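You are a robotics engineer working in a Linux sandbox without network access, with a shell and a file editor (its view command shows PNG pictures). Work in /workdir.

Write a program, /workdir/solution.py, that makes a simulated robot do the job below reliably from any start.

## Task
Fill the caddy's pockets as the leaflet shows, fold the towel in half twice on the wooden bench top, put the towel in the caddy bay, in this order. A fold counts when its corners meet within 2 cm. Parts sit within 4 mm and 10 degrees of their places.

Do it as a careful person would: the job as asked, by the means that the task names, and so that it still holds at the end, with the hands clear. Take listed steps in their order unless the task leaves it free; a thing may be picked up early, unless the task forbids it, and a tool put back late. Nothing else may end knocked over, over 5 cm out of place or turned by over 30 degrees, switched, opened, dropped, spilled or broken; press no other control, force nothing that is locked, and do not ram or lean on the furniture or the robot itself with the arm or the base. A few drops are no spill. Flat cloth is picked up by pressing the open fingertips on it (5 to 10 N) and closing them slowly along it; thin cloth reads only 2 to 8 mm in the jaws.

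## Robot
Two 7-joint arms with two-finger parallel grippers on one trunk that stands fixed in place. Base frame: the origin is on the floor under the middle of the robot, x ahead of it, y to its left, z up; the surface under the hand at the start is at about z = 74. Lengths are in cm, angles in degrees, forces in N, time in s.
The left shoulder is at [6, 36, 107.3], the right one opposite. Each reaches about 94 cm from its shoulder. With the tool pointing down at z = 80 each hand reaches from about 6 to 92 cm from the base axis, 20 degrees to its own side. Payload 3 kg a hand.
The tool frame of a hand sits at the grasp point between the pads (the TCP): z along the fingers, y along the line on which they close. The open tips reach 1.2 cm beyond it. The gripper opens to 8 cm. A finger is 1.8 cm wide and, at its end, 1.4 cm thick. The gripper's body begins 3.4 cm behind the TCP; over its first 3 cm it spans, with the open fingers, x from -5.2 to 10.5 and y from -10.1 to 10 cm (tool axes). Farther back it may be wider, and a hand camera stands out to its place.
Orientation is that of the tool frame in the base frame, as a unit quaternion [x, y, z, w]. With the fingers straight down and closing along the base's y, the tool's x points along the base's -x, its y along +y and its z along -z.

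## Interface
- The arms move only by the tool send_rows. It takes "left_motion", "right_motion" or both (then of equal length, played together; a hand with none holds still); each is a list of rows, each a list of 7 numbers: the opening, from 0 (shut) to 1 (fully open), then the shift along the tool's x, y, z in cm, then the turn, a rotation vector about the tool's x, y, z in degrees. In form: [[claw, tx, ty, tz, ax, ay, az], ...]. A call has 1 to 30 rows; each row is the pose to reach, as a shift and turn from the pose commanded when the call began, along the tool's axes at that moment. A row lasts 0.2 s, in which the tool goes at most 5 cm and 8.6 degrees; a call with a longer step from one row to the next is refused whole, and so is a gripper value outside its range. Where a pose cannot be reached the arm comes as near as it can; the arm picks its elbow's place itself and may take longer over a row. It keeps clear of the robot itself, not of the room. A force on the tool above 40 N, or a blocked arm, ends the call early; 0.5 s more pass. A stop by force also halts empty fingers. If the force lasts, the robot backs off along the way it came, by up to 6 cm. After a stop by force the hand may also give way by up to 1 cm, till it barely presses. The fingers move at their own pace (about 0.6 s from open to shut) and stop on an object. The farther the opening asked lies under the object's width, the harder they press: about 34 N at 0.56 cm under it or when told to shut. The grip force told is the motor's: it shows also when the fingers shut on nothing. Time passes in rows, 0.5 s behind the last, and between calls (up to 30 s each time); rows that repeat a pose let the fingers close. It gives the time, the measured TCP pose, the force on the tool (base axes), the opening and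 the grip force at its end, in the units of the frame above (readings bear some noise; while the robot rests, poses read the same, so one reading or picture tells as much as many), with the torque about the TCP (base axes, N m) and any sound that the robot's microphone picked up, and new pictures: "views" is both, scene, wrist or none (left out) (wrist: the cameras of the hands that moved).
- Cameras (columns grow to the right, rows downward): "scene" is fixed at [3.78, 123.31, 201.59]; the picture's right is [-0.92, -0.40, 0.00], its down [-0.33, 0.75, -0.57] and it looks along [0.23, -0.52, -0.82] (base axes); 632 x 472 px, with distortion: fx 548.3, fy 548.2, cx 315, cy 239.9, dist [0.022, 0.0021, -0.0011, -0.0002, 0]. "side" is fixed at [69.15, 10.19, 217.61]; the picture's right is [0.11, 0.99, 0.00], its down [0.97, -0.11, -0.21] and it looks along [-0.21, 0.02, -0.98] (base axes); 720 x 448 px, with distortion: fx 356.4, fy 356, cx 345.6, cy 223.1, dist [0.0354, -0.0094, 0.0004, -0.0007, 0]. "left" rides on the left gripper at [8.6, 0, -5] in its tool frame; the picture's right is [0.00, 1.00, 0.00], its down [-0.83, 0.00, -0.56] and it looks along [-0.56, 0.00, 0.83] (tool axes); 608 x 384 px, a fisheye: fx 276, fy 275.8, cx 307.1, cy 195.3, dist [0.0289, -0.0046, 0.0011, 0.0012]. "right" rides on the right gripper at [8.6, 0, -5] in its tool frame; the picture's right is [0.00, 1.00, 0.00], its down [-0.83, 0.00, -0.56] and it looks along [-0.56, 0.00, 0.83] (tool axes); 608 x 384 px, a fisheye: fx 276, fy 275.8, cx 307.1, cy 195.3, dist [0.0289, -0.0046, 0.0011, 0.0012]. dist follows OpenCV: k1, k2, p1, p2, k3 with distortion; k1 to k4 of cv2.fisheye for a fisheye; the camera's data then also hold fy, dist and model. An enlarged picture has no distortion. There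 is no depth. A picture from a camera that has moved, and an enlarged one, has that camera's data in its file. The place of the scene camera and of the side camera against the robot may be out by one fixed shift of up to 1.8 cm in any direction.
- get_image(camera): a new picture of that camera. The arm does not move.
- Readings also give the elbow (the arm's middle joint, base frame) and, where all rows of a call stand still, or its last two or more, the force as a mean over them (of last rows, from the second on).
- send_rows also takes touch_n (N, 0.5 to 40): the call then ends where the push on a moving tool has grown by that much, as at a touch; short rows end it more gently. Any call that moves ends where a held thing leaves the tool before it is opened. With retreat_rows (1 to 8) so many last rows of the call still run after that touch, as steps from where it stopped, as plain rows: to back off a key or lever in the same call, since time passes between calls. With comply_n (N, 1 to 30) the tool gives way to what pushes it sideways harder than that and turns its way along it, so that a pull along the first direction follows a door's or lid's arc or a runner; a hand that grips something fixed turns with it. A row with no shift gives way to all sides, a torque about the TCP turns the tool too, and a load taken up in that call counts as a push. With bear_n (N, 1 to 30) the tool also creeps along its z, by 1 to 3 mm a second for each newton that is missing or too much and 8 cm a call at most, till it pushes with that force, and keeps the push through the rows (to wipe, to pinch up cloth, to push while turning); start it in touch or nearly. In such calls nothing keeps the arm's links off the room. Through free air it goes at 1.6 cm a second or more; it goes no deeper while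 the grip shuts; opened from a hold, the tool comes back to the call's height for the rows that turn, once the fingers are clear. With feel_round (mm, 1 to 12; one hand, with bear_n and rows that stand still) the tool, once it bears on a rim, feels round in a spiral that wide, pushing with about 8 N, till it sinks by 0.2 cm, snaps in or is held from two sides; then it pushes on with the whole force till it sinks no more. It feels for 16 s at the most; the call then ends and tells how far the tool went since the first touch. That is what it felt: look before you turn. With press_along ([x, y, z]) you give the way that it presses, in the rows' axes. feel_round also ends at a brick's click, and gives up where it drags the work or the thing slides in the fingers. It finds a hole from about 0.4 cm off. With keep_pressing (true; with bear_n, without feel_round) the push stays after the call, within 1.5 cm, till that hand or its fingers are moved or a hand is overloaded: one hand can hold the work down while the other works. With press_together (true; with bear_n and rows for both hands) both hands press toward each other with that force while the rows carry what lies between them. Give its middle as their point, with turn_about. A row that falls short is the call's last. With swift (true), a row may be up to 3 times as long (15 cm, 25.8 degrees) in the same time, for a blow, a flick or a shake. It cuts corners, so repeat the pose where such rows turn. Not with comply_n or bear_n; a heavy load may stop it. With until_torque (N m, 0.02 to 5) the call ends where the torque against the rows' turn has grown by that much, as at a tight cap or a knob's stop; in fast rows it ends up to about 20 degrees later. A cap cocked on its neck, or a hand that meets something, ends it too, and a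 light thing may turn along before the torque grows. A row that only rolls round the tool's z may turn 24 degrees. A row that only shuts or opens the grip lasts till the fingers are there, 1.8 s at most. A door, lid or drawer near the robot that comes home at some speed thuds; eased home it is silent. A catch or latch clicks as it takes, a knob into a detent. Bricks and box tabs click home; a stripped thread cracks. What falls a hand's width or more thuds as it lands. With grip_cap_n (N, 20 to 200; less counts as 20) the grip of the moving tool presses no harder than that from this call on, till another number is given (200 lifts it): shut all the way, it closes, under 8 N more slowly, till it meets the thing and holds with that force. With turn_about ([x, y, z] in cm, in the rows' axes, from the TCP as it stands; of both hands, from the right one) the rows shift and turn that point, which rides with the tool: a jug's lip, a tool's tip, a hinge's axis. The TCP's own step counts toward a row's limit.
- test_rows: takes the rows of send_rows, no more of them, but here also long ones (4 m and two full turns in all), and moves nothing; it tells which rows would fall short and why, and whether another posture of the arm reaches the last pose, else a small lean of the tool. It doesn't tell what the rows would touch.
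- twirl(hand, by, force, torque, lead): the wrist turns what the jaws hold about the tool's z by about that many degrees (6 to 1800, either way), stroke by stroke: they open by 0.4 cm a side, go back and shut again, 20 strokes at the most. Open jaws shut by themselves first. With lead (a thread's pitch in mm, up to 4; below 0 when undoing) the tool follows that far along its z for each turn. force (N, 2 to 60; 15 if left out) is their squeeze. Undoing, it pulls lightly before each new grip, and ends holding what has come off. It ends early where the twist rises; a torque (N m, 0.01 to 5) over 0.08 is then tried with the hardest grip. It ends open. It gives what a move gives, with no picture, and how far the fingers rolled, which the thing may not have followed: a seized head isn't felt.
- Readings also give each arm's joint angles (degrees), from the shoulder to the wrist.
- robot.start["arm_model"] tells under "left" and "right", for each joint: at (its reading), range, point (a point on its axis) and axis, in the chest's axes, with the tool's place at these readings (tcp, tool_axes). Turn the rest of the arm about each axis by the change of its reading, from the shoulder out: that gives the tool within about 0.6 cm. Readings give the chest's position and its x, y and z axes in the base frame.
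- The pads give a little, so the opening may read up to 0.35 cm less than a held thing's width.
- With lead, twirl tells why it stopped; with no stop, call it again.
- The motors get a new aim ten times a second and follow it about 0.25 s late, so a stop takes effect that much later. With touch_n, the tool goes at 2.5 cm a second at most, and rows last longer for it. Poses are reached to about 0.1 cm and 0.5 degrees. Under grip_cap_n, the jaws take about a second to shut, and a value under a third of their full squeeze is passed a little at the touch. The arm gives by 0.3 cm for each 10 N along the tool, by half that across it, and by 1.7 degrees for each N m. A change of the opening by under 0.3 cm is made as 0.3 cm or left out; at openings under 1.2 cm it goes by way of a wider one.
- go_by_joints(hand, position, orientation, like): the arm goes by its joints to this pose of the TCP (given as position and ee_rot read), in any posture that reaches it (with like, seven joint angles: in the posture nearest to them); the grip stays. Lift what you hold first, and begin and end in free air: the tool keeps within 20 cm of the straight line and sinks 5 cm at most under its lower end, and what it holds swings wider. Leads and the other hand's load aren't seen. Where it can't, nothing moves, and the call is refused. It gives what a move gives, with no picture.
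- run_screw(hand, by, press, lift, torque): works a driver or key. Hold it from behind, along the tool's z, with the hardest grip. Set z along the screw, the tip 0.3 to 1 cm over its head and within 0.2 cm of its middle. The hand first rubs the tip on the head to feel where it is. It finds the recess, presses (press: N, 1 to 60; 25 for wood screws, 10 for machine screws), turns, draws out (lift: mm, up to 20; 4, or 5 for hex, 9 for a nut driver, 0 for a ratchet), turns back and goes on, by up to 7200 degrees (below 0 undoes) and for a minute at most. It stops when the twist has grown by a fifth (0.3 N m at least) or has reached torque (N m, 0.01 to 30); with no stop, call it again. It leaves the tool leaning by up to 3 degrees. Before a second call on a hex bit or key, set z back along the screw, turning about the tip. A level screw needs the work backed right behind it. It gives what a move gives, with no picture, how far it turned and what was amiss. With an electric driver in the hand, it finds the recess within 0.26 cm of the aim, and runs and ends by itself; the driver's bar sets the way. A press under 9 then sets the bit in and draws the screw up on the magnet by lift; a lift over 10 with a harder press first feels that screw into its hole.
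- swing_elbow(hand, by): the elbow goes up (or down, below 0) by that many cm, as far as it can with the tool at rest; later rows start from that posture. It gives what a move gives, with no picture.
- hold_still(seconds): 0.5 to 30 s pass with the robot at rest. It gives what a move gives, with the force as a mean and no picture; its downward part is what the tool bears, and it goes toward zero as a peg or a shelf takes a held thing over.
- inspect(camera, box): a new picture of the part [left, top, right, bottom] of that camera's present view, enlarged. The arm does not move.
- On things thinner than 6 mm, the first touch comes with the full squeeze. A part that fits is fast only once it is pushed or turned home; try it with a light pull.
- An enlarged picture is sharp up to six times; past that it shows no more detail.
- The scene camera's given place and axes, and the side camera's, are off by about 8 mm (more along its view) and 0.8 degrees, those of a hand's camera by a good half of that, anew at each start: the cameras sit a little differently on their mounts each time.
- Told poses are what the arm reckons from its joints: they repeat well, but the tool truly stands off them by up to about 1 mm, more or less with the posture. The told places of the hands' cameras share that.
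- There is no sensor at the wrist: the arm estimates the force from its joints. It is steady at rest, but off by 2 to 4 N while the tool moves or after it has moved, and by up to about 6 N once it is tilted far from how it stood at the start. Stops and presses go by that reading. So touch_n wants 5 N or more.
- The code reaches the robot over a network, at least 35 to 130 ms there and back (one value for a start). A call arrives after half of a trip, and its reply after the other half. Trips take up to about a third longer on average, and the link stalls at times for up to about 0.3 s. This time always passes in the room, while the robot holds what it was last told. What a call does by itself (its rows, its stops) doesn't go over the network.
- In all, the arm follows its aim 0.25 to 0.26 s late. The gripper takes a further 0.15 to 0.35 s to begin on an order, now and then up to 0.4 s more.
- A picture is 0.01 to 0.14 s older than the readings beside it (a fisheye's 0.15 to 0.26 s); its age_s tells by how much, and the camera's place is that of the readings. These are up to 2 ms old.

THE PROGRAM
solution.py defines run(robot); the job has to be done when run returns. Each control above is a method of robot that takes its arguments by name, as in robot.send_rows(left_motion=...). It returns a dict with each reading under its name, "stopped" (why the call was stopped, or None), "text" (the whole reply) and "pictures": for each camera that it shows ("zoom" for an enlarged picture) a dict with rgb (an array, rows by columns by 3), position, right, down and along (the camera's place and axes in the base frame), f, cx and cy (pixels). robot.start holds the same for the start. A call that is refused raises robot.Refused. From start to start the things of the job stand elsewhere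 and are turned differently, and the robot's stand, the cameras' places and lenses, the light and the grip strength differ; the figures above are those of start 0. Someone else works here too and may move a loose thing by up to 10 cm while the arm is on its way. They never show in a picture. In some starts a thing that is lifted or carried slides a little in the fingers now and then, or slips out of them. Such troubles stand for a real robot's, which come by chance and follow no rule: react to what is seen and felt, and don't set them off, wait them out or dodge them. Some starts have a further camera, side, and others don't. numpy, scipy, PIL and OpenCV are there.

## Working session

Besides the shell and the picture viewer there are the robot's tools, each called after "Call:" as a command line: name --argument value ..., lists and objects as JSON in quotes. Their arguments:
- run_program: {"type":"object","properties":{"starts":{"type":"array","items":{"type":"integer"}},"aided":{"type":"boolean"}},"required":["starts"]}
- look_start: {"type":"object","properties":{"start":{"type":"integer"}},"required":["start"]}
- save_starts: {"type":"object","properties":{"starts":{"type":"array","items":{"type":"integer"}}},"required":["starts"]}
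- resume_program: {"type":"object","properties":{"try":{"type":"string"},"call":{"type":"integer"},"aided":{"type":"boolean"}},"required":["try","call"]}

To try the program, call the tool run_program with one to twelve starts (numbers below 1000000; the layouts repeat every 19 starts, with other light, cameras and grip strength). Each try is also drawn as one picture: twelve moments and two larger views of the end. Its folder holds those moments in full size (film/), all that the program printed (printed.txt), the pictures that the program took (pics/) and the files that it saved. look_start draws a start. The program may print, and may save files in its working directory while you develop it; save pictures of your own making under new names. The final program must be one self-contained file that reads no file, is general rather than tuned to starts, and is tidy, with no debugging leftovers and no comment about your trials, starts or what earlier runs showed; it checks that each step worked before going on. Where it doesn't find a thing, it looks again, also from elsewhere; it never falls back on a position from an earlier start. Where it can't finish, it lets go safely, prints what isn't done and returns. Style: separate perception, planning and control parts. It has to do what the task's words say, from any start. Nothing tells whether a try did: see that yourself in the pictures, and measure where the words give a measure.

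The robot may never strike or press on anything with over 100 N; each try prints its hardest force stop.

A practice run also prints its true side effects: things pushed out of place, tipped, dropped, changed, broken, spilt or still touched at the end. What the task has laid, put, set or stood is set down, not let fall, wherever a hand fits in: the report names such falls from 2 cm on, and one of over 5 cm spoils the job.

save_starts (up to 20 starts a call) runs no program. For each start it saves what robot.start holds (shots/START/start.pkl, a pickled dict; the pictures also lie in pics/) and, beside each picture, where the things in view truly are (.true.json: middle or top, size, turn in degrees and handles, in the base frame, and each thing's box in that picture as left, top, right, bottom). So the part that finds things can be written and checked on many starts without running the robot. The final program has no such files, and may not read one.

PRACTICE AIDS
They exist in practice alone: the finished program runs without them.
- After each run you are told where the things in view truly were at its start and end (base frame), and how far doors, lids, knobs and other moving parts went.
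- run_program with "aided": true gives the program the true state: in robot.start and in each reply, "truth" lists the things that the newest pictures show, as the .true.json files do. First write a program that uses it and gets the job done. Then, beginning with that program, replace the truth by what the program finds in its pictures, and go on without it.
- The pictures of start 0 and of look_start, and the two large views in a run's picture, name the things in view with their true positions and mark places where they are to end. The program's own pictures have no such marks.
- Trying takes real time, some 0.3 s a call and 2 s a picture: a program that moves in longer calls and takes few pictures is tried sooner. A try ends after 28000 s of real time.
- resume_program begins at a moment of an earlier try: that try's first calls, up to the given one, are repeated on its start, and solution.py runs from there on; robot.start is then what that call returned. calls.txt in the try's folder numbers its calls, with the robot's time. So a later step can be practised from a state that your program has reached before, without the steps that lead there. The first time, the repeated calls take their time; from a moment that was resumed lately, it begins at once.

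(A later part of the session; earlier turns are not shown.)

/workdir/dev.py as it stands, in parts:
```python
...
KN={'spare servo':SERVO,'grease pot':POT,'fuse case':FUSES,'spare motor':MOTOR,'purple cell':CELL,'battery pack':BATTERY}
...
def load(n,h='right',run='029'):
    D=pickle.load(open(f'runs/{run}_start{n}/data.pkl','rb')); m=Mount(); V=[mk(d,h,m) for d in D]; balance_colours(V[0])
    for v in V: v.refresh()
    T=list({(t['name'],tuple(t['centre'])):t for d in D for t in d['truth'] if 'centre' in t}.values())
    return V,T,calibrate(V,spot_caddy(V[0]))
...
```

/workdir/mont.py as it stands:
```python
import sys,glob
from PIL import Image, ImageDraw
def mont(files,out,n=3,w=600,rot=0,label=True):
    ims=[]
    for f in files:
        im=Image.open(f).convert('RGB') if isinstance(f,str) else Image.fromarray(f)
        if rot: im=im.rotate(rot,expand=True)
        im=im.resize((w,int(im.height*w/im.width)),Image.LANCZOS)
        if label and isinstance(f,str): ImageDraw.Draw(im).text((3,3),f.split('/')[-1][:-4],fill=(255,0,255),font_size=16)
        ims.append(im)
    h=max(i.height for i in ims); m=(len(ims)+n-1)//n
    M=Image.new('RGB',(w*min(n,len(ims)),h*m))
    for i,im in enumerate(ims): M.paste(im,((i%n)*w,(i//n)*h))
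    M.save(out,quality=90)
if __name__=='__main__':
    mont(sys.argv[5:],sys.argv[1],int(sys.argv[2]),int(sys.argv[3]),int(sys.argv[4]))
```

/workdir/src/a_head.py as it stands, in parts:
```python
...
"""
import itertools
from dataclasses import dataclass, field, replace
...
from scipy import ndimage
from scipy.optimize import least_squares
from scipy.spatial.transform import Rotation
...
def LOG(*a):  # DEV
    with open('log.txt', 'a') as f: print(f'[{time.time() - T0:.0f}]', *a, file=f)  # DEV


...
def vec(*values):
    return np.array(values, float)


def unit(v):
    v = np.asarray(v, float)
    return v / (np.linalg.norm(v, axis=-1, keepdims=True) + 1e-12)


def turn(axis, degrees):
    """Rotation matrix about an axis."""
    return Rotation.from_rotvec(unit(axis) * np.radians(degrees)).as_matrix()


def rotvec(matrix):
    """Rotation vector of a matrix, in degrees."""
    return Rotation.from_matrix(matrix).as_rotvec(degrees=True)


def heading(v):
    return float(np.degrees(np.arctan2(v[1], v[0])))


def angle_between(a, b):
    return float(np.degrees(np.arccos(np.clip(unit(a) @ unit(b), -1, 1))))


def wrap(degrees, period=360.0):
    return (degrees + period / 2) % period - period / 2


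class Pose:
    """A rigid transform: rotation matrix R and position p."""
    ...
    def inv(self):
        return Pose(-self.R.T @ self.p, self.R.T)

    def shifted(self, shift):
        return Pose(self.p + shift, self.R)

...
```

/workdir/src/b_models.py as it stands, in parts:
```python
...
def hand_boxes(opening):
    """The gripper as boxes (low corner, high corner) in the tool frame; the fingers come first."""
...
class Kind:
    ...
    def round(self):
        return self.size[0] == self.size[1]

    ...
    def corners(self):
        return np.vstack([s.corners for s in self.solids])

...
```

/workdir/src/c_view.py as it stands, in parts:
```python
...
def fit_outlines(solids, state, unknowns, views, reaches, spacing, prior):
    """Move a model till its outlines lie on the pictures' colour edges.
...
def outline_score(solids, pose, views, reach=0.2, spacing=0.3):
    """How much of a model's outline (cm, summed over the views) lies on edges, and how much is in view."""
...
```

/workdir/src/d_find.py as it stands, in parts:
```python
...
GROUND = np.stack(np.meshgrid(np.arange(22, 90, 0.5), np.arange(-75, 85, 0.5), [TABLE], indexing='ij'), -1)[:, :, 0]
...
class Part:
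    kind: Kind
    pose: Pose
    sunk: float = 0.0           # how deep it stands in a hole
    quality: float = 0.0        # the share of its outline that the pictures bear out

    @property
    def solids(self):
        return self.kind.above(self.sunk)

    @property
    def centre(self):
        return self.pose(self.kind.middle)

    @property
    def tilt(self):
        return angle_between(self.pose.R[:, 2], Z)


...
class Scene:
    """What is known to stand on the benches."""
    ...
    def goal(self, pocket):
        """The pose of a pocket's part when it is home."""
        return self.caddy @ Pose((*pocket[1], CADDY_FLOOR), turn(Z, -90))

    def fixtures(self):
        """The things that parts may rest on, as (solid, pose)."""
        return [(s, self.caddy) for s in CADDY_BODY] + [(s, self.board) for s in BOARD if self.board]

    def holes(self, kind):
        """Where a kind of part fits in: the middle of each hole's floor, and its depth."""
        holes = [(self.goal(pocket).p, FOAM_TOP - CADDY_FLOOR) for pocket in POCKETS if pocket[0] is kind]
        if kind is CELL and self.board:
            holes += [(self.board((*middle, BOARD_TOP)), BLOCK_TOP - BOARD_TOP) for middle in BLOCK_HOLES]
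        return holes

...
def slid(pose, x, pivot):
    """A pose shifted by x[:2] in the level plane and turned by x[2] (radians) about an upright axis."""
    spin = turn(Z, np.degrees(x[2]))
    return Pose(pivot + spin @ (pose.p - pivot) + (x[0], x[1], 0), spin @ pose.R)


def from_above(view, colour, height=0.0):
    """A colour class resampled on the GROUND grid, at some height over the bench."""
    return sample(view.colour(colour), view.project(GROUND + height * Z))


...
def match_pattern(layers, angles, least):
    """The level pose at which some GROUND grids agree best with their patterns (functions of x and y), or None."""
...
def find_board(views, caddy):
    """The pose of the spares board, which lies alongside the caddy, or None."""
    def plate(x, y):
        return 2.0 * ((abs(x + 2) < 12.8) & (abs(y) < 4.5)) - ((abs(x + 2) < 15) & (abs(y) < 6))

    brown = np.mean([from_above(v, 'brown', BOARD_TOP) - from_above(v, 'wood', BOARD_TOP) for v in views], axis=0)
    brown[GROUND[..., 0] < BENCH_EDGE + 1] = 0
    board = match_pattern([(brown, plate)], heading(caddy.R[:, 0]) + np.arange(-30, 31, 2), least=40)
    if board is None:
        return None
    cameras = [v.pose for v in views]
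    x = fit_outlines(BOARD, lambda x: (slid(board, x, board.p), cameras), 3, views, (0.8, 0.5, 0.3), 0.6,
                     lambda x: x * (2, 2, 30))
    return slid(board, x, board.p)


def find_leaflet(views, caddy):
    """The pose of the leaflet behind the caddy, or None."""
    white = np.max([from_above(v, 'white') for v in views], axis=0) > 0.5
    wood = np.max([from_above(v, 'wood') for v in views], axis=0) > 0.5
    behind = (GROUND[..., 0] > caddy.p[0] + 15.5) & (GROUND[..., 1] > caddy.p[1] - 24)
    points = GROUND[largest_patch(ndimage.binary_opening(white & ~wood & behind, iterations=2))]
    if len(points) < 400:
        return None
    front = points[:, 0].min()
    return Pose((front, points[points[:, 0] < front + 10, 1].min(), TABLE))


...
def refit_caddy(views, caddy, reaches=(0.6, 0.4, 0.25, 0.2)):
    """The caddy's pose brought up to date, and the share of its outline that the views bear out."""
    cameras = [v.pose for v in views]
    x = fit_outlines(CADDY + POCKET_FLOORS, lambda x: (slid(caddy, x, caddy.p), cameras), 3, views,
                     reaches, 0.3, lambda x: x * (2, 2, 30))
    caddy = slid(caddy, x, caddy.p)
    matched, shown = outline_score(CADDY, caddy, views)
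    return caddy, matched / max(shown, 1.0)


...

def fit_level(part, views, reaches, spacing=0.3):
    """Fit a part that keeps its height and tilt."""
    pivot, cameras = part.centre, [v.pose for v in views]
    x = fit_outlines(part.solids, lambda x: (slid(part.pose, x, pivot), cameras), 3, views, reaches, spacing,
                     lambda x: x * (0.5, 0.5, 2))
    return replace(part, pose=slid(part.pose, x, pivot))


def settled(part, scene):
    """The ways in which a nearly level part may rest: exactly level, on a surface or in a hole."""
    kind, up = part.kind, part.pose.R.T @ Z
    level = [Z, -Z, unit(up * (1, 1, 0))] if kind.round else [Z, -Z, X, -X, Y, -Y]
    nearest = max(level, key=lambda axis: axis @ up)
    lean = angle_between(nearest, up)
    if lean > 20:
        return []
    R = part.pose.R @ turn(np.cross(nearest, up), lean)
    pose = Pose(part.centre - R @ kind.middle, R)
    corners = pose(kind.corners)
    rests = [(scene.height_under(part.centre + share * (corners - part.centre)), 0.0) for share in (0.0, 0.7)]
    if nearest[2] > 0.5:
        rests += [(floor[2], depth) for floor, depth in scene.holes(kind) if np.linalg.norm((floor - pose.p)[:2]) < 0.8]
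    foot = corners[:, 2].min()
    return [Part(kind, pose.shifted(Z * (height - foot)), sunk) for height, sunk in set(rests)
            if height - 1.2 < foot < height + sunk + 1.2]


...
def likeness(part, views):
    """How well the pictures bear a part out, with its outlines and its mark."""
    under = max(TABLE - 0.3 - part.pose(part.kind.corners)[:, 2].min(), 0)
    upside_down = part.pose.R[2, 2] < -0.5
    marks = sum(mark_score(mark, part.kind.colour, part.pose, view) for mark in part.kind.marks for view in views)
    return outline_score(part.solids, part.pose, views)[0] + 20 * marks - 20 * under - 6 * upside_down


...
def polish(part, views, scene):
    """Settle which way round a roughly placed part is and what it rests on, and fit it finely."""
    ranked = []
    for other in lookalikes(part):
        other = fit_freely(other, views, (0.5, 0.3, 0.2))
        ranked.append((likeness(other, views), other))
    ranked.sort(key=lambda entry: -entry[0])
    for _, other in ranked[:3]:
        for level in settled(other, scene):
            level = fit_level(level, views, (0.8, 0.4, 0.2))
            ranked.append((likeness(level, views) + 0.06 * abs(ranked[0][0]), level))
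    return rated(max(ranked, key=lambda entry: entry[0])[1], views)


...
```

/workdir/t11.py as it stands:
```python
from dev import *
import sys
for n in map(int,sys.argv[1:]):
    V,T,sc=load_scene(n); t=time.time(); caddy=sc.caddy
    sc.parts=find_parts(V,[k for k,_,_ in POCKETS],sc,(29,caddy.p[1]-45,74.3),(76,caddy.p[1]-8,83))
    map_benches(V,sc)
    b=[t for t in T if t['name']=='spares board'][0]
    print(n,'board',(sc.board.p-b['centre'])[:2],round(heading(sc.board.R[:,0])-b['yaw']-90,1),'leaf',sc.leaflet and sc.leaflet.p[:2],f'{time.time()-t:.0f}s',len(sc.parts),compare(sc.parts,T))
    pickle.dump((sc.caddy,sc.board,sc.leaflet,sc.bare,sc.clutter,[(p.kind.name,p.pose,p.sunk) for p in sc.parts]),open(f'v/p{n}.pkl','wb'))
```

```bash
cd /workdir; python - <<'E'
p='src/d_find.py'; s=open(p).read()
a=s.index("    board = match_pattern([(brown, plate)]"); b=s.index("def find_leaflet")
s=s[:a]+'''    guesses = [match_pattern([(brown, plate)], [heading(caddy.R[:, 0]) + a], least=40) for a in range(-20, 21, 4)]
    boards = [fit_on_level(BOARD[:1], guess, guess.p, views, (1.0, 0.6, 0.3), 0.6) for guess in guesses if guess]
    return max(boards, key=lambda board: outline_score(BOARD[:1], board, views)[0], default=None)


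'''+s[b:]
s=s.replace('''def from_above(''','''def fit_on_level(solids, pose, pivot, views, reaches, spacing=0.3):
    """Fit a thing that keeps its height and tilt."""
    cameras = [v.pose for v in views]
    x = fit_outlines(solids, lambda x: (slid(pose, x, pivot), cameras), 3, views, reaches, spacing,
                     lambda x: x * (0.5, 0.5, 2))
    return slid(pose, x, pivot)


def from_above(''')
a=s.index("    cameras = [v.pose for v in views]\n    x = fit_outlines(CADDY + POCKET_FLOORS, lambda x: (slid"); b=s.index("    matched, shown = outline_score(CADDY")
s=s[:a]+"    caddy = fit_on_level(CADDY + POCKET_FLOORS, caddy, caddy.p, views, reaches)\n"+s[b:]
a=s.index("def fit_level"); b=s.index("def settled")
s=s[:a]+'''def fit_level(part, views, reaches):
    return replace(part, pose=fit_on_level(part.solids, part.pose, part.centre, views, reaches))


'''+s[b:]
s=s.replace('''    if nearest[2] > 0.5:
        rests += [(floor[2], depth) for floor, depth in scene.holes(kind) if np.linalg.norm((floor - pose.p)[:2]) < 0.8]
''','''    holes = [(floor[2], depth) for floor, depth in scene.holes(kind) if np.linalg.norm((floor - pose.p)[:2]) < 0.7]
    if nearest[2] > 0.5 and holes:
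        rests = holes
''')
s=s.replace("if height - 1.2 < foot < height + sunk + 1.2]","if height - 1.2 < foot < height + 1.2 + sunk]")
s=s.replace('''            level = fit_level(level, views, (0.8, 0.4, 0.2))
            ranked.append((likeness(level, views) + 0.06 * abs(ranked[0][0]), level))''','''            favour = 0.12 if level.pose.gap(other.pose)[1] < 6 else 0.05
            level = fit_level(level, views, (0.8, 0.4, 0.2))
            ranked.append((likeness(level, views) + favour * abs(ranked[0][0]), level))''')
open(p,'w').write(s)
E
cat > src/e_plan.py <<'E'


# ======================================================================================
# Planning: free space, grips and moves for the parts
# ======================================================================================

DOWN = turn(Y, 180)
SHOULDERS = {'left': vec(6, 36, 107.3), 'right': vec(6, -36, 107.3)}
WRIST_MIDDLE = {'left': -45.0, 'right': 45.0}      # the yaw, from the arm's own heading, at mid travel
WRIST_TRAVEL = 152.0                               # how far the yaw may go to either side of that


def tool_turn(yaw=0.0, pitch=0.0):
    """A downward tool. At yaw 0 its camera is on the -x side; a positive pitch raises the camera."""
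    return turn(Z, yaw) @ turn(Y, pitch) @ DOWN


def middle_yaw(hand, point):
    return heading(point - SHOULDERS[hand]) + WRIST_MIDDLE[hand]


def yaw_and_lean(hand, pose):
    """A tool's yaw, unwound to lie within the wrist's travel, and its lean as a rotation vector."""
    along = pose.R[:, 2]
    upright = turn(np.cross(along, -Z) + 1e-9, angle_between(along, -Z)) @ pose.R
    middle = middle_yaw(hand, pose.p)
    yaw = middle + wrap(heading(-upright[:, 0]) - middle)
    return yaw, rotvec(tool_turn(yaw).T @ pose.R)


def wrist_strain(hand, pose):
    """0 in the middle of the wrist's travel and 1 at its ends."""
    return abs(yaw_and_lean(hand, pose)[0] - middle_yaw(hand, pose.p)) / WRIST_TRAVEL


def steps_between(hand, start, end, count):
    """Tool poses evenly spaced from one pose (left out) to another, turning the way that the wrist can."""
    (yaw0, lean0), (yaw1, lean1) = yaw_and_lean(hand, start), yaw_and_lean(hand, end)
    return [Pose(start.p + t * (end.p - start.p), tool_turn(yaw0 + t * (yaw1 - yaw0))
                 @ Rotation.from_rotvec(lean0 + t * (lean1 - lean0), degrees=True).as_matrix())
            for t in np.arange(1, count + 1) / count]


def turn_between(hand, start, end):
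    (yaw0, lean0), (yaw1, lean1) = yaw_and_lean(hand, start), yaw_and_lean(hand, end)
    return abs(yaw1 - yaw0) + np.linalg.norm(lean1 - lean0)


def viewpoint(hand, target, yaw, slant, distance):
    """The tool pose whose camera looks at a point along a heading, slanted so far from the vertical."""
    middle = middle_yaw(hand, target)
    R = tool_turn(middle + np.clip(wrap(yaw - middle), -140, 140), 34 - slant)
    return Pose(target - R @ (distance * vec(-0.559, 0, 0.829) + vec(8.6, 0, -5)), R)


def box_surface(low, high, spacing):
    axes = [np.linspace(a, b, int(np.ceil((b - a) / spacing)) + 1) for a, b in zip(low, high)]
    points = np.stack(np.meshgrid(*axes), -1).reshape(-1, 3)
    return points[(np.isclose(points, low) | np.isclose(points, high)).any(1)]


@functools.lru_cache(maxsize=64)
def hand_points(opening):
    """Points on the gripper's surface, closest together at the finger tips."""
    return np.vstack([box_surface(low, high, 0.45 + 0.12 * abs(high[2] - TIP)) for low, high in hand_boxes(opening)])


@functools.lru_cache(maxsize=None)
def part_points(kind):
    return np.vstack([box_surface(s.corners.min(0), s.corners.max(0), 0.6) for s in kind.solids if s.facing is None])


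class Relief:
    """The heights of all that stands on the benches, on a fine level grid."""
    STEP = 0.125
    MARGINS = (0.12, 0.25, 0.45, 0.8, 1.3)

    def __init__(self, scene, without=()):
        self.origin = GROUND[0, 0, :2]
        fine = int(0.5 / self.STEP)
        self.heights = np.float32(TABLE + 7.0 * scene.clutter).repeat(fine, 0).repeat(fine, 1)
        solids = scene.fixtures() + [(s, scene.leaflet) for s in LEAFLET if scene.leaflet]
        solids += [(s, p.pose) for p in scene.parts if p not in without for s in p.kind.solids if s.facing is None]
        for solid, pose in solids:
            self._add(pose(solid.corners))
        self.swollen = []
        for margin in self.MARGINS:
            size = 2 * int(round(margin / self.STEP)) + 1
            self.swollen.append(cv2.dilate(self.heights, cv2.getStructuringElement(cv2.MORPH_ELLIPSE, (size, size))))

    def _cells(self, points):
        cells = ((points[..., :2] - self.origin) / self.STEP).round().astype(int)
        return np.clip(cells, 0, np.array(self.heights.shape) - 1)

    def _add(self, corners):
        (i0, j0), (i1, j1) = self._cells(corners.min(0)), self._cells(corners.max(0)) + 1
        xy = np.stack(np.mgrid[i0:i1, j0:j1], -1) * self.STEP + self.origin
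        sides, faces = ConvexHull(corners[:, :2]).equations, ConvexHull(corners).equations
        faces = np.unique(faces[faces[:, 2] > 0.05].round(4), axis=0)
        top = (-(xy @ faces[:, :2].T + faces[:, 3]) / faces[:, 2]).min(-1)
        inside = (xy @ sides[:, :2].T + sides[:, 2] < 0.02).all(-1)
        self.heights[i0:i1, j0:j1] = np.maximum(self.heights[i0:i1, j0:j1], top * inside)

    def clearance(self, points):
        """How far some points keep clear as they come down from above; room below counts double."""
        i, j = self._cells(points).T
        best = 0.0
        for margin, heights in zip(self.MARGINS, self.swollen):
            room = 2.0 * (points[:, 2] - heights[i, j]).min()
            best = max(best, min(room, margin))
            if room < margin:
                break
        return best

    def lift_needed(self, points):
        """How far some points must rise to pass over everything with the widest margin."""
        i, j = self._cells(points).T
        return (self.swollen[-1][i, j] - points[:, 2]).max() + 1.0


def flight(hand, start, end, relief, points):
    """The corners of a path that goes straight up, across just high enough, and straight down."""
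    count = 2 + int(np.linalg.norm(end.p - start.p) / 1.5 + turn_between(hand, start, end) / 8)
    level = max(pose.p[2] + relief.lift_needed(pose(points)) for pose in [start] + steps_between(hand, start, end, count))
    return [pose.shifted(Z * max(level - pose.p[2], 0)) for pose in (start, end)] + [end]


@dataclass(eq=False)
class Grip:
    """A way of holding a part: the tool's pose in the part's frame."""
    frame: Pose
    width: float
    cost: float


@functools.lru_cache(maxsize=None)
def grips(kind):
    """The grips of a kind of part that keep the gripper's body clear of it."""
    found, top, points = [], kind.size[2], part_points(kind)
    for spin in [0] if kind.round else [0, 90, 180, 270]:
        for pitch in (-90, -20, -10, 0, 10, 20, 30, 50, 58, 66, 74, 90):
            steep = abs(pitch) > 40
            heights = np.arange(top - 0.2, top / 2 - 0.3, -0.45) if steep else top - vec(0.1, 0.4, 0.7, 1.1, 1.6)
            for height, back in itertools.product(heights, (0.0, 0.35, 0.65) if steep else (0.0,)):
                R = tool_turn(spin, pitch)
                frame = Pose(height * Z - back * R[:, 2], R)
                local = frame.inv()(points)
                if any(((local > low - 0.3) & (local < high + 0.3)).all(1).any() for low, high in hand_boxes(OPEN)[6:]):
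                    continue
                shallow = max(0.8 - (top - height), 0)
                cost = 1.2 * shallow + 0.8 * back + 0.3 * (spin % 180 > 0) + 0.05 * (height - top / 2)
                found.append(Grip(frame, round(np.ptp(local[:, 1]), 2), cost))
    return found


@dataclass(eq=False)
class Stop:
    """A place where the hand takes or leaves a part."""
    tool: Pose
    part: Pose
    opening: float
    cost: float


@dataclass(eq=False)
class Move:
    part: Part
    grip: Grip
    take: Stop
    leave: Stop
    home: bool      # does it end in the part's pocket?


def way_in(tool):
    """The direction from which open jaws come in: from above, square to the line on which they close."""
    return unit(Z - tool.R[:, 1] * tool.R[2, 1])


class MovePlanner:
    """Chooses how to take a part and where to leave it. reachable(pose) tells whether the arm gets there."""

    def __init__(self, hand, scene, reachable):
        self.hand, self.scene, self.reachable = hand, scene, reachable

    def _posture_cost(self, tool, most_lean):
        lean = angle_between(tool.R[:, 2], -Z)
        if lean > most_lean or abs(tool.R[2, 1]) > 0.35:
            return np.inf
        strain = wrist_strain(self.hand, tool)
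        return np.inf if strain > 1 else 0.6 * strain ** 4 + min(lean, 30) / 25 + max(lean - 58, 0) / 20

    def _room(self, tool, opening, relief):
        backs = (0, 2, 4) if abs(tool.R[2, 1]) > 0.04 else (0,)
        return min(relief.clearance(tool(hand_points(opening)) + back * way_in(tool)) for back in backs)

    @staticmethod
    def _spun(kind, pose):
        """The poses that look the same as a given one."""
        if not kind.round:
            return [pose]
        up = pose.R.T @ Z
        first = heading(up) if np.hypot(*up[:2]) > 0.05 else -heading(pose.R[:, 0])
        return [pose @ Pose(R=turn(Z, first + spin)) for spin in range(0, 360, 15)]

    def takes(self, part, grip, relief):
        stops = []
        for pose in self._spun(part.kind, part.pose):
            tool = pose @ grip.frame
            cost = self._posture_cost(tool, 42)
            if cost < np.inf:
                room, opening = max((min(self._room(tool, grip.width + 2 * gap, relief), gap), grip.width + 2 * gap)
                                    for gap in (0.3, 0.5, 0.9))
                if room > 0.11:
                    stops.append(Stop(tool, pose, opening, cost + 0.35 / room))
        return sorted(stops, key=lambda stop: stop.cost)

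    def leaves(self, kind, grip, targets, relief):
        stops, opening = [], grip.width + 0.7
        for pose, extra in targets:
            tool = pose @ grip.frame
            cost = self._posture_cost(tool, 76) + extra
            if cost < np.inf:
                room, drop = max(((self._room(tool.shifted(drop * Z), opening, relief), drop) for drop in (0, 0.3, 0.6)),
                                 key=lambda entry: -0.3 / (entry[0] + 1e-3) - 2.5 * entry[1])
                if room > 0.11:
                    stops.append(Stop(tool.shifted(drop * Z), pose, opening, cost + 0.3 / room + 2.5 * drop))
        return sorted(stops, key=lambda stop: stop.cost)

    def best_move(self, part, targets, relief, home=False):
        """The cheapest move of a part to one of some (pose, extra cost) targets, or None."""
        options = []
        for grip in grips(part.kind):
            takes = self.takes(part, grip, relief)
            leaves = self.leaves(part.kind, grip, targets, relief) if takes else []
            options += [(grip.cost + take.cost + leave.cost, Move(part, grip, take, leave, home))
                        for take in takes[:8] for leave in leaves[:12]]
        for _, move in sorted(options, key=lambda option: option[0]):
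            if self.reachable(move.take.tool) and self.reachable(move.leave.tool):
                LOG('plan', part.kind.name, f'cost {_:.2f} grip {move.grip.cost:.2f} take {move.take.cost:.2f} leave {move.leave.cost:.2f}', move.grip.frame, 'w', move.grip.width, 'open', move.take.opening, '\n    take', move.take.tool, '\n    leave', move.leave.tool, 'drop', round((move.leave.tool.p - move.leave.part(move.grip.frame.p))[2], 2))  # DEV
                return move
        return None

    def free_spots(self, near, relief):
        """A few bare places on the benches with room around them, not far from a point."""
        fine = int(0.5 / relief.STEP)
        room = ndimage.distance_transform_edt(relief.heights[::fine, ::fine] < TABLE + 0.3) / 2
        firm = ndimage.distance_transform_edt(self.scene.bare & (GROUND[..., 0] > BENCH_EDGE)) / 2
        cost = np.linalg.norm(GROUND - near, axis=-1) / 25 + np.maximum(12 - room, 0) / 3
        cost[(room < 5) | (firm < 4.5) | (abs(GROUND[..., 0] - 50) > 12) | (GROUND[..., 1] > self.scene.caddy.p[1])] = np.inf
        spots = []
        while len(spots) < 2 and cost.min() < np.inf:
            spots.append((GROUND.reshape(-1, 3)[cost.argmin()], cost.min()))
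            cost[np.linalg.norm(GROUND - spots[-1][0], axis=-1) < 7] = np.inf
        return spots

    def set_aside(self, part, attitudes, relief):
        """A move that leaves a part on a free spot, in one of some attitudes turned about the vertical."""
        kind, targets = part.kind, []
        for (spot, cost), attitude, yaw in itertools.product(self.free_spots(part.centre, relief), attitudes,
                                                             range(0, 360, 20)):
            R = turn(Z, yaw) @ attitude
            pose = Pose(spot - R @ kind.middle * (1, 1, 0) - Z * (kind.corners @ R[2]).min(), R)
            # The next grip is easiest with the top, or else the long side, pointing away from the caddy.
            pointer = R[:, 2] if abs(R[2, 2]) < 0.5 else None if kind.round else R[:, 0]
            awkward = 0 if pointer is None else (wrap(heading(pointer) + 90) / 110) ** 4
            targets.append((pose, cost + awkward))
        return self.best_move(part, targets, relief)

    def next_move(self, part, goal):
        """The next move that brings a part nearer to its pocket, or None."""
        kind, relief = part.kind, Relief(self.scene, without=[part])
        lying = [turn(Y, 90), turn(Y, -90)] if kind.round else [turn(X, 90), turn(X, -90), turn(Y, 90), turn(Y, -90)]
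        return (self.best_move(part, [(pose, 0.0) for pose in self._spun(kind, goal)], relief, home=True)
                or self.set_aside(part, [np.eye(3)], relief)
                or self.set_aside(part, lying, relief)
                or self.clear_the_way(part, lying))

    def clear_the_way(self, part, lying):
        """A move that takes a neighbour out of the way of a part."""
        for other in sorted(self.scene.parts, key=lambda other: np.linalg.norm(other.centre - part.centre)):
            if other is not part and not other.placed and np.linalg.norm(other.centre - part.centre) < 14:
                relief = Relief(self.scene, without=[other])
                move = self.set_aside(other, [np.eye(3)], relief) or self.set_aside(other, lying, relief)
                if move:
                    return move
        return None
E
sed -i 's/^import itertools/import functools\nimport itertools/; s/^from scipy.optimize import least_squares/from scipy.spatial import ConvexHull/' src/a_head.py
sed -i 's/    quality: float = 0.0        # the share of its outline that the pictures bear out/&\n    placed: bool = False        # it has been put in its pocket/' src/d_find.py
cat >> dev.py <<'E'
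NK={k.name:k for k in KN.values()}
def saved_scene(n):
    c,b,l,bare,cl,ps=pickle.load(open(f'v/p{n}.pkl','rb')); return Scene(c,b,l,bare,cl,[Part(NK[k],p,s) for k,p,s in ps])
E
cat > t16.py <<'E'
from dev import *
import dev,sys
def LG(*a):
    if len(sys.argv)<3: print(*a)
dev.LOG=LG
for n in map(int,sys.argv[1:]):
    sc=saved_scene(n); t=time.time(); o=[]
    for pocket in POCKETS:
        for it in range(5):
            part=min((p for p in sc.parts if p.kind is pocket[0] and not p.placed),key=lambda p:p.tilt)
            m=MovePlanner('right',sc,lambda p:True).next_move(part,sc.goal(pocket))
            if m is None: o.append(part.kind.name[:4]+' NONE'); part.placed=True; break
            o.append(f"{m.part.kind.name[:4]}{'' if m.home else '>'}{m.take.cost:.1f}/{m.leave.cost:.1f}")
            m.part.pose=m.leave.part; m.part.placed=m.home
            if m.home: break
    print(n,f'{time.time()-t:.0f}s',*o)
E
export OMP_NUM_THREADS=1; python t11.py 19 20 21 22 23 24 > v/a.txt 2>&1 & python t11.py 25 27 28 29 31 33 > v/b.txt 2>&1; wait; cat v/a.txt v/b.txt | cut -c1-220; python t16.py 19
```

```text
19 board [-0.08 -0.02] 0.0 leaf [69.5  6.5] 18s 7 batt e0.06 q0.84 T90/90 y1; cell e0.25 q0.68; cell e0.23 q0.68; moto e0.12 q0.70; fuse e0.03 q0.72 y0; grea e0.12 q0.54; serv e0.04 q0.45 y-0
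20 board [-0.11  0.  ] -0.5 leaf [70.   2.5] 10s 7 batt e0.09 q0.79 y-0; cell e0.18 q0.58; cell e0.12 q0.53; moto e0.11 q0.65; fuse e0.22 q0.64 T90/89 y180; grea e0.09 q0.58; serv e0.12 q0.52 y-1
21 board [ 0.23 -0.11] 0.4 leaf [68.5  2.5] 19s 7 batt e0.20 q0.86 y1; cell e0.25 q0.66; cell e0.17 q0.60; moto e0.16 q0.67; fuse e0.29 q0.82 y0; grea e0.13 q0.57; serv e0.28 q0.50 T90/90 y1
22 board [-0.08 -0.08] -0.7 leaf [70.   0.5] 11s 7 batt e0.05 q0.71 y-1; cell e0.18 q0.89 T90/90; cell e0.09 q0.62; moto e0.05 q0.69; fuse e0.17 q0.78 T90/89 y-0; grea e0.07 q0.55; serv e0.13 q0.50 y-1
23 board [ 0.01 -0.06] 0.0 leaf [68.   1.5] 19s 7 batt e0.02 q0.88 y0; cell e0.08 q0.87 T90/90; cell e0.14 q0.87 T90/90; moto e0.07 q0.65; fuse e0.04 q0.83 y-1; grea e0.03 q0.54; serv e0.07 q0.49 y0
24 board [-0.03 -0.03] -0.2 leaf [72.  4.] 18s 7 batt e0.06 q0.88 y-0; cell e0.12 q0.55; cell e0.09 q0.51; moto e0.06 q0.67; fuse e0.12 q0.82 T16/16 y-1; grea e0.06 q0.48; serv e0.04 q0.49 y-0
25 board [-0.05 -0.04] 0.1 leaf [68.5  5.5] 10s 7 batt e0.04 q0.86 y0; cell e0.10 q0.77; cell e0.09 q0.70; moto e0.12 q0.73 T90/90; fuse e0.12 q0.83 T90/89 y-1; grea e0.05 q0.58; serv e0.07 q0.51 y0
27 board [-0.02 -0.07] 0.0 leaf [70. -4.] 23s 7 batt e0.07 q0.85 y-0; cell e0.07 q0.67; cell e0.08 q0.67; moto e0.06 q0.66; fuse e0.07 q0.81 y0; grea e0.04 q0.54; serv e0.07 q0.49 y0
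28 board [-0.04 -0.04] 0.2 leaf [70.  13.5] 12s 7 batt e0.04 q0.87 T90/90 y0; cell e0.06 q0.82 T90/90; cell e0.10 q0.80 T49/50; moto e0.11 q0.64; fuse e0.04 q0.82 y0; grea e0.16 q0.44 T4/0; serv e0.05 q0.51 y-1
29 board [-0.08 -0.02] 0.0 leaf [72.   5.5] 18s 7 batt e0.09 q0.84 y1; cell e0.06 q0.86 T46/47; cell e0.13 q0.56; moto e0.09 q0.65; fuse e0.08 q0.81 y-0; grea e0.08 q0.75 T90/90; serv e0.13 q0.48 T90/90 y1
31 board [-0.13  0.02] 0.1 leaf [70.5  2.5] 18s 7 batt e0.07 q0.79 y-0; cell e0.16 q0.57; cell e0.15 q0.53; moto e0.09 q0.50; fuse e0.09 q0.66 y-0; grea e0.05 q0.56; serv e0.07 q0.48 T34/34 y0
33 board [-0.06 -0.1 ] 0.1 leaf [74.5 -7. ] 17s 7 batt e0.04 q0.78 y1; cell e0.11 q0.86 T48/48; cell e0.11 q0.59; moto e0.08 q0.59; fuse e0.11 q0.74 y-0; grea e0.10 q0.54; serv e0.07 q0.46 y-0
plan battery pack cost 5.53 grip 1.13 take 2.29 leave 2.10 <[-0.   -0.59  6.21] yaw 90.0 z [ 0.    0.91 -0.41]> w 5.6 open 6.199999999999999 
    take <[ 54.62 -25.66  75.59] yaw -84.4 z [-0.04  0.4  -0.91]> 
    leave <[62.21 -0.8  80.81] yaw 0.4 z [ 0.91  0.01 -0.41]> drop 0.0
plan cell cost 0.73 grip 0.09 take 0.39 leave 0.25 <[0.  0.  5.3] yaw 180.0 z [ 0.  0. -1.]> w 2.08 open 3.88 
    take <[ 62.8  -10.78  80.4 ] yaw -105.0 z [-0.  0. -1.]> 
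    leave <[58.09  1.13 79.9 ] yaw -165.0 z [ 0.  0. -1.]> drop 0.0
plan cell cost 1.02 grip 0.26 take 0.39 leave 0.38 <[0.  0.  6.2] yaw 180.0 z [ 0.  0. -1.]> w 2.08 open 3.88 
    take <[ 62.82 -15.2   81.3 ] yaw -120.0 z [ 0. -0. -1.]> 
    leave <[58.12 -2.77 80.8 ] yaw -105.0 z [ 0.  0. -1.]> drop 0.0
plan motor cost 0.79 grip 0.07 take 0.40 leave 0.31 <[0.  0.  4.1] yaw 180.0 z [ 0.  0. -1.]> w 3.6 open 5.4 
    take <[ 47.6  -13.14  79.2 ] yaw -165.0 z [-0.  0. -1.]> 
    leave <[52.91 -0.86 78.7 ] yaw -150.0 z [ 0.  0. -1.]> drop 0.0
plan fuse case cost 1.74 grip 0.87 take 0.44 leave 0.43 <[0. 0. 4.] yaw -90.0 z [ 0.  0. -1.]> w 4.46 open 6.26 
    take <[ 38.07 -13.19  79.1 ] yaw -179.7 z [-0. -0. -1.]> 
    leave <[47.71 -0.89 78.6 ] yaw -179.6 z [ 0.  0. -1.]> drop 0.0
plan grease pot cost 0.84 grip 0.21 take 0.39 leave 0.24 <[0.  0.  4.3] yaw 180.0 z [ 0.  0. -1.]> w 3.34 open 5.14 
    take <[ 53.05 -10.    79.4 ] yaw -105.0 z [-0. -0. -1.]> 
    leave <[42.71 -0.92 78.9 ] yaw -150.0 z [ 0.  0. -1.]> drop 0.0
plan servo cost 2.99 grip 1.23 take 0.43 leave 1.33 <[0.  0.  3.6] yaw -90.0 z [ 0.  0. -1.]> w 5.4 open 7.2 
    take <[ 42.7  -13.18  78.7 ] yaw 179.7 z [-0.  0. -1.]> 
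    leave <[37.81 -0.95 78.5 ] yaw -179.6 z [ 0.  0. -1.]> drop 0.3
19 10s batt2.3/2.1 cell0.4/0.3 cell0.4/0.4 moto0.4/0.3 fuse0.4/0.4 grea0.4/0.2 serv0.4/1.3
```

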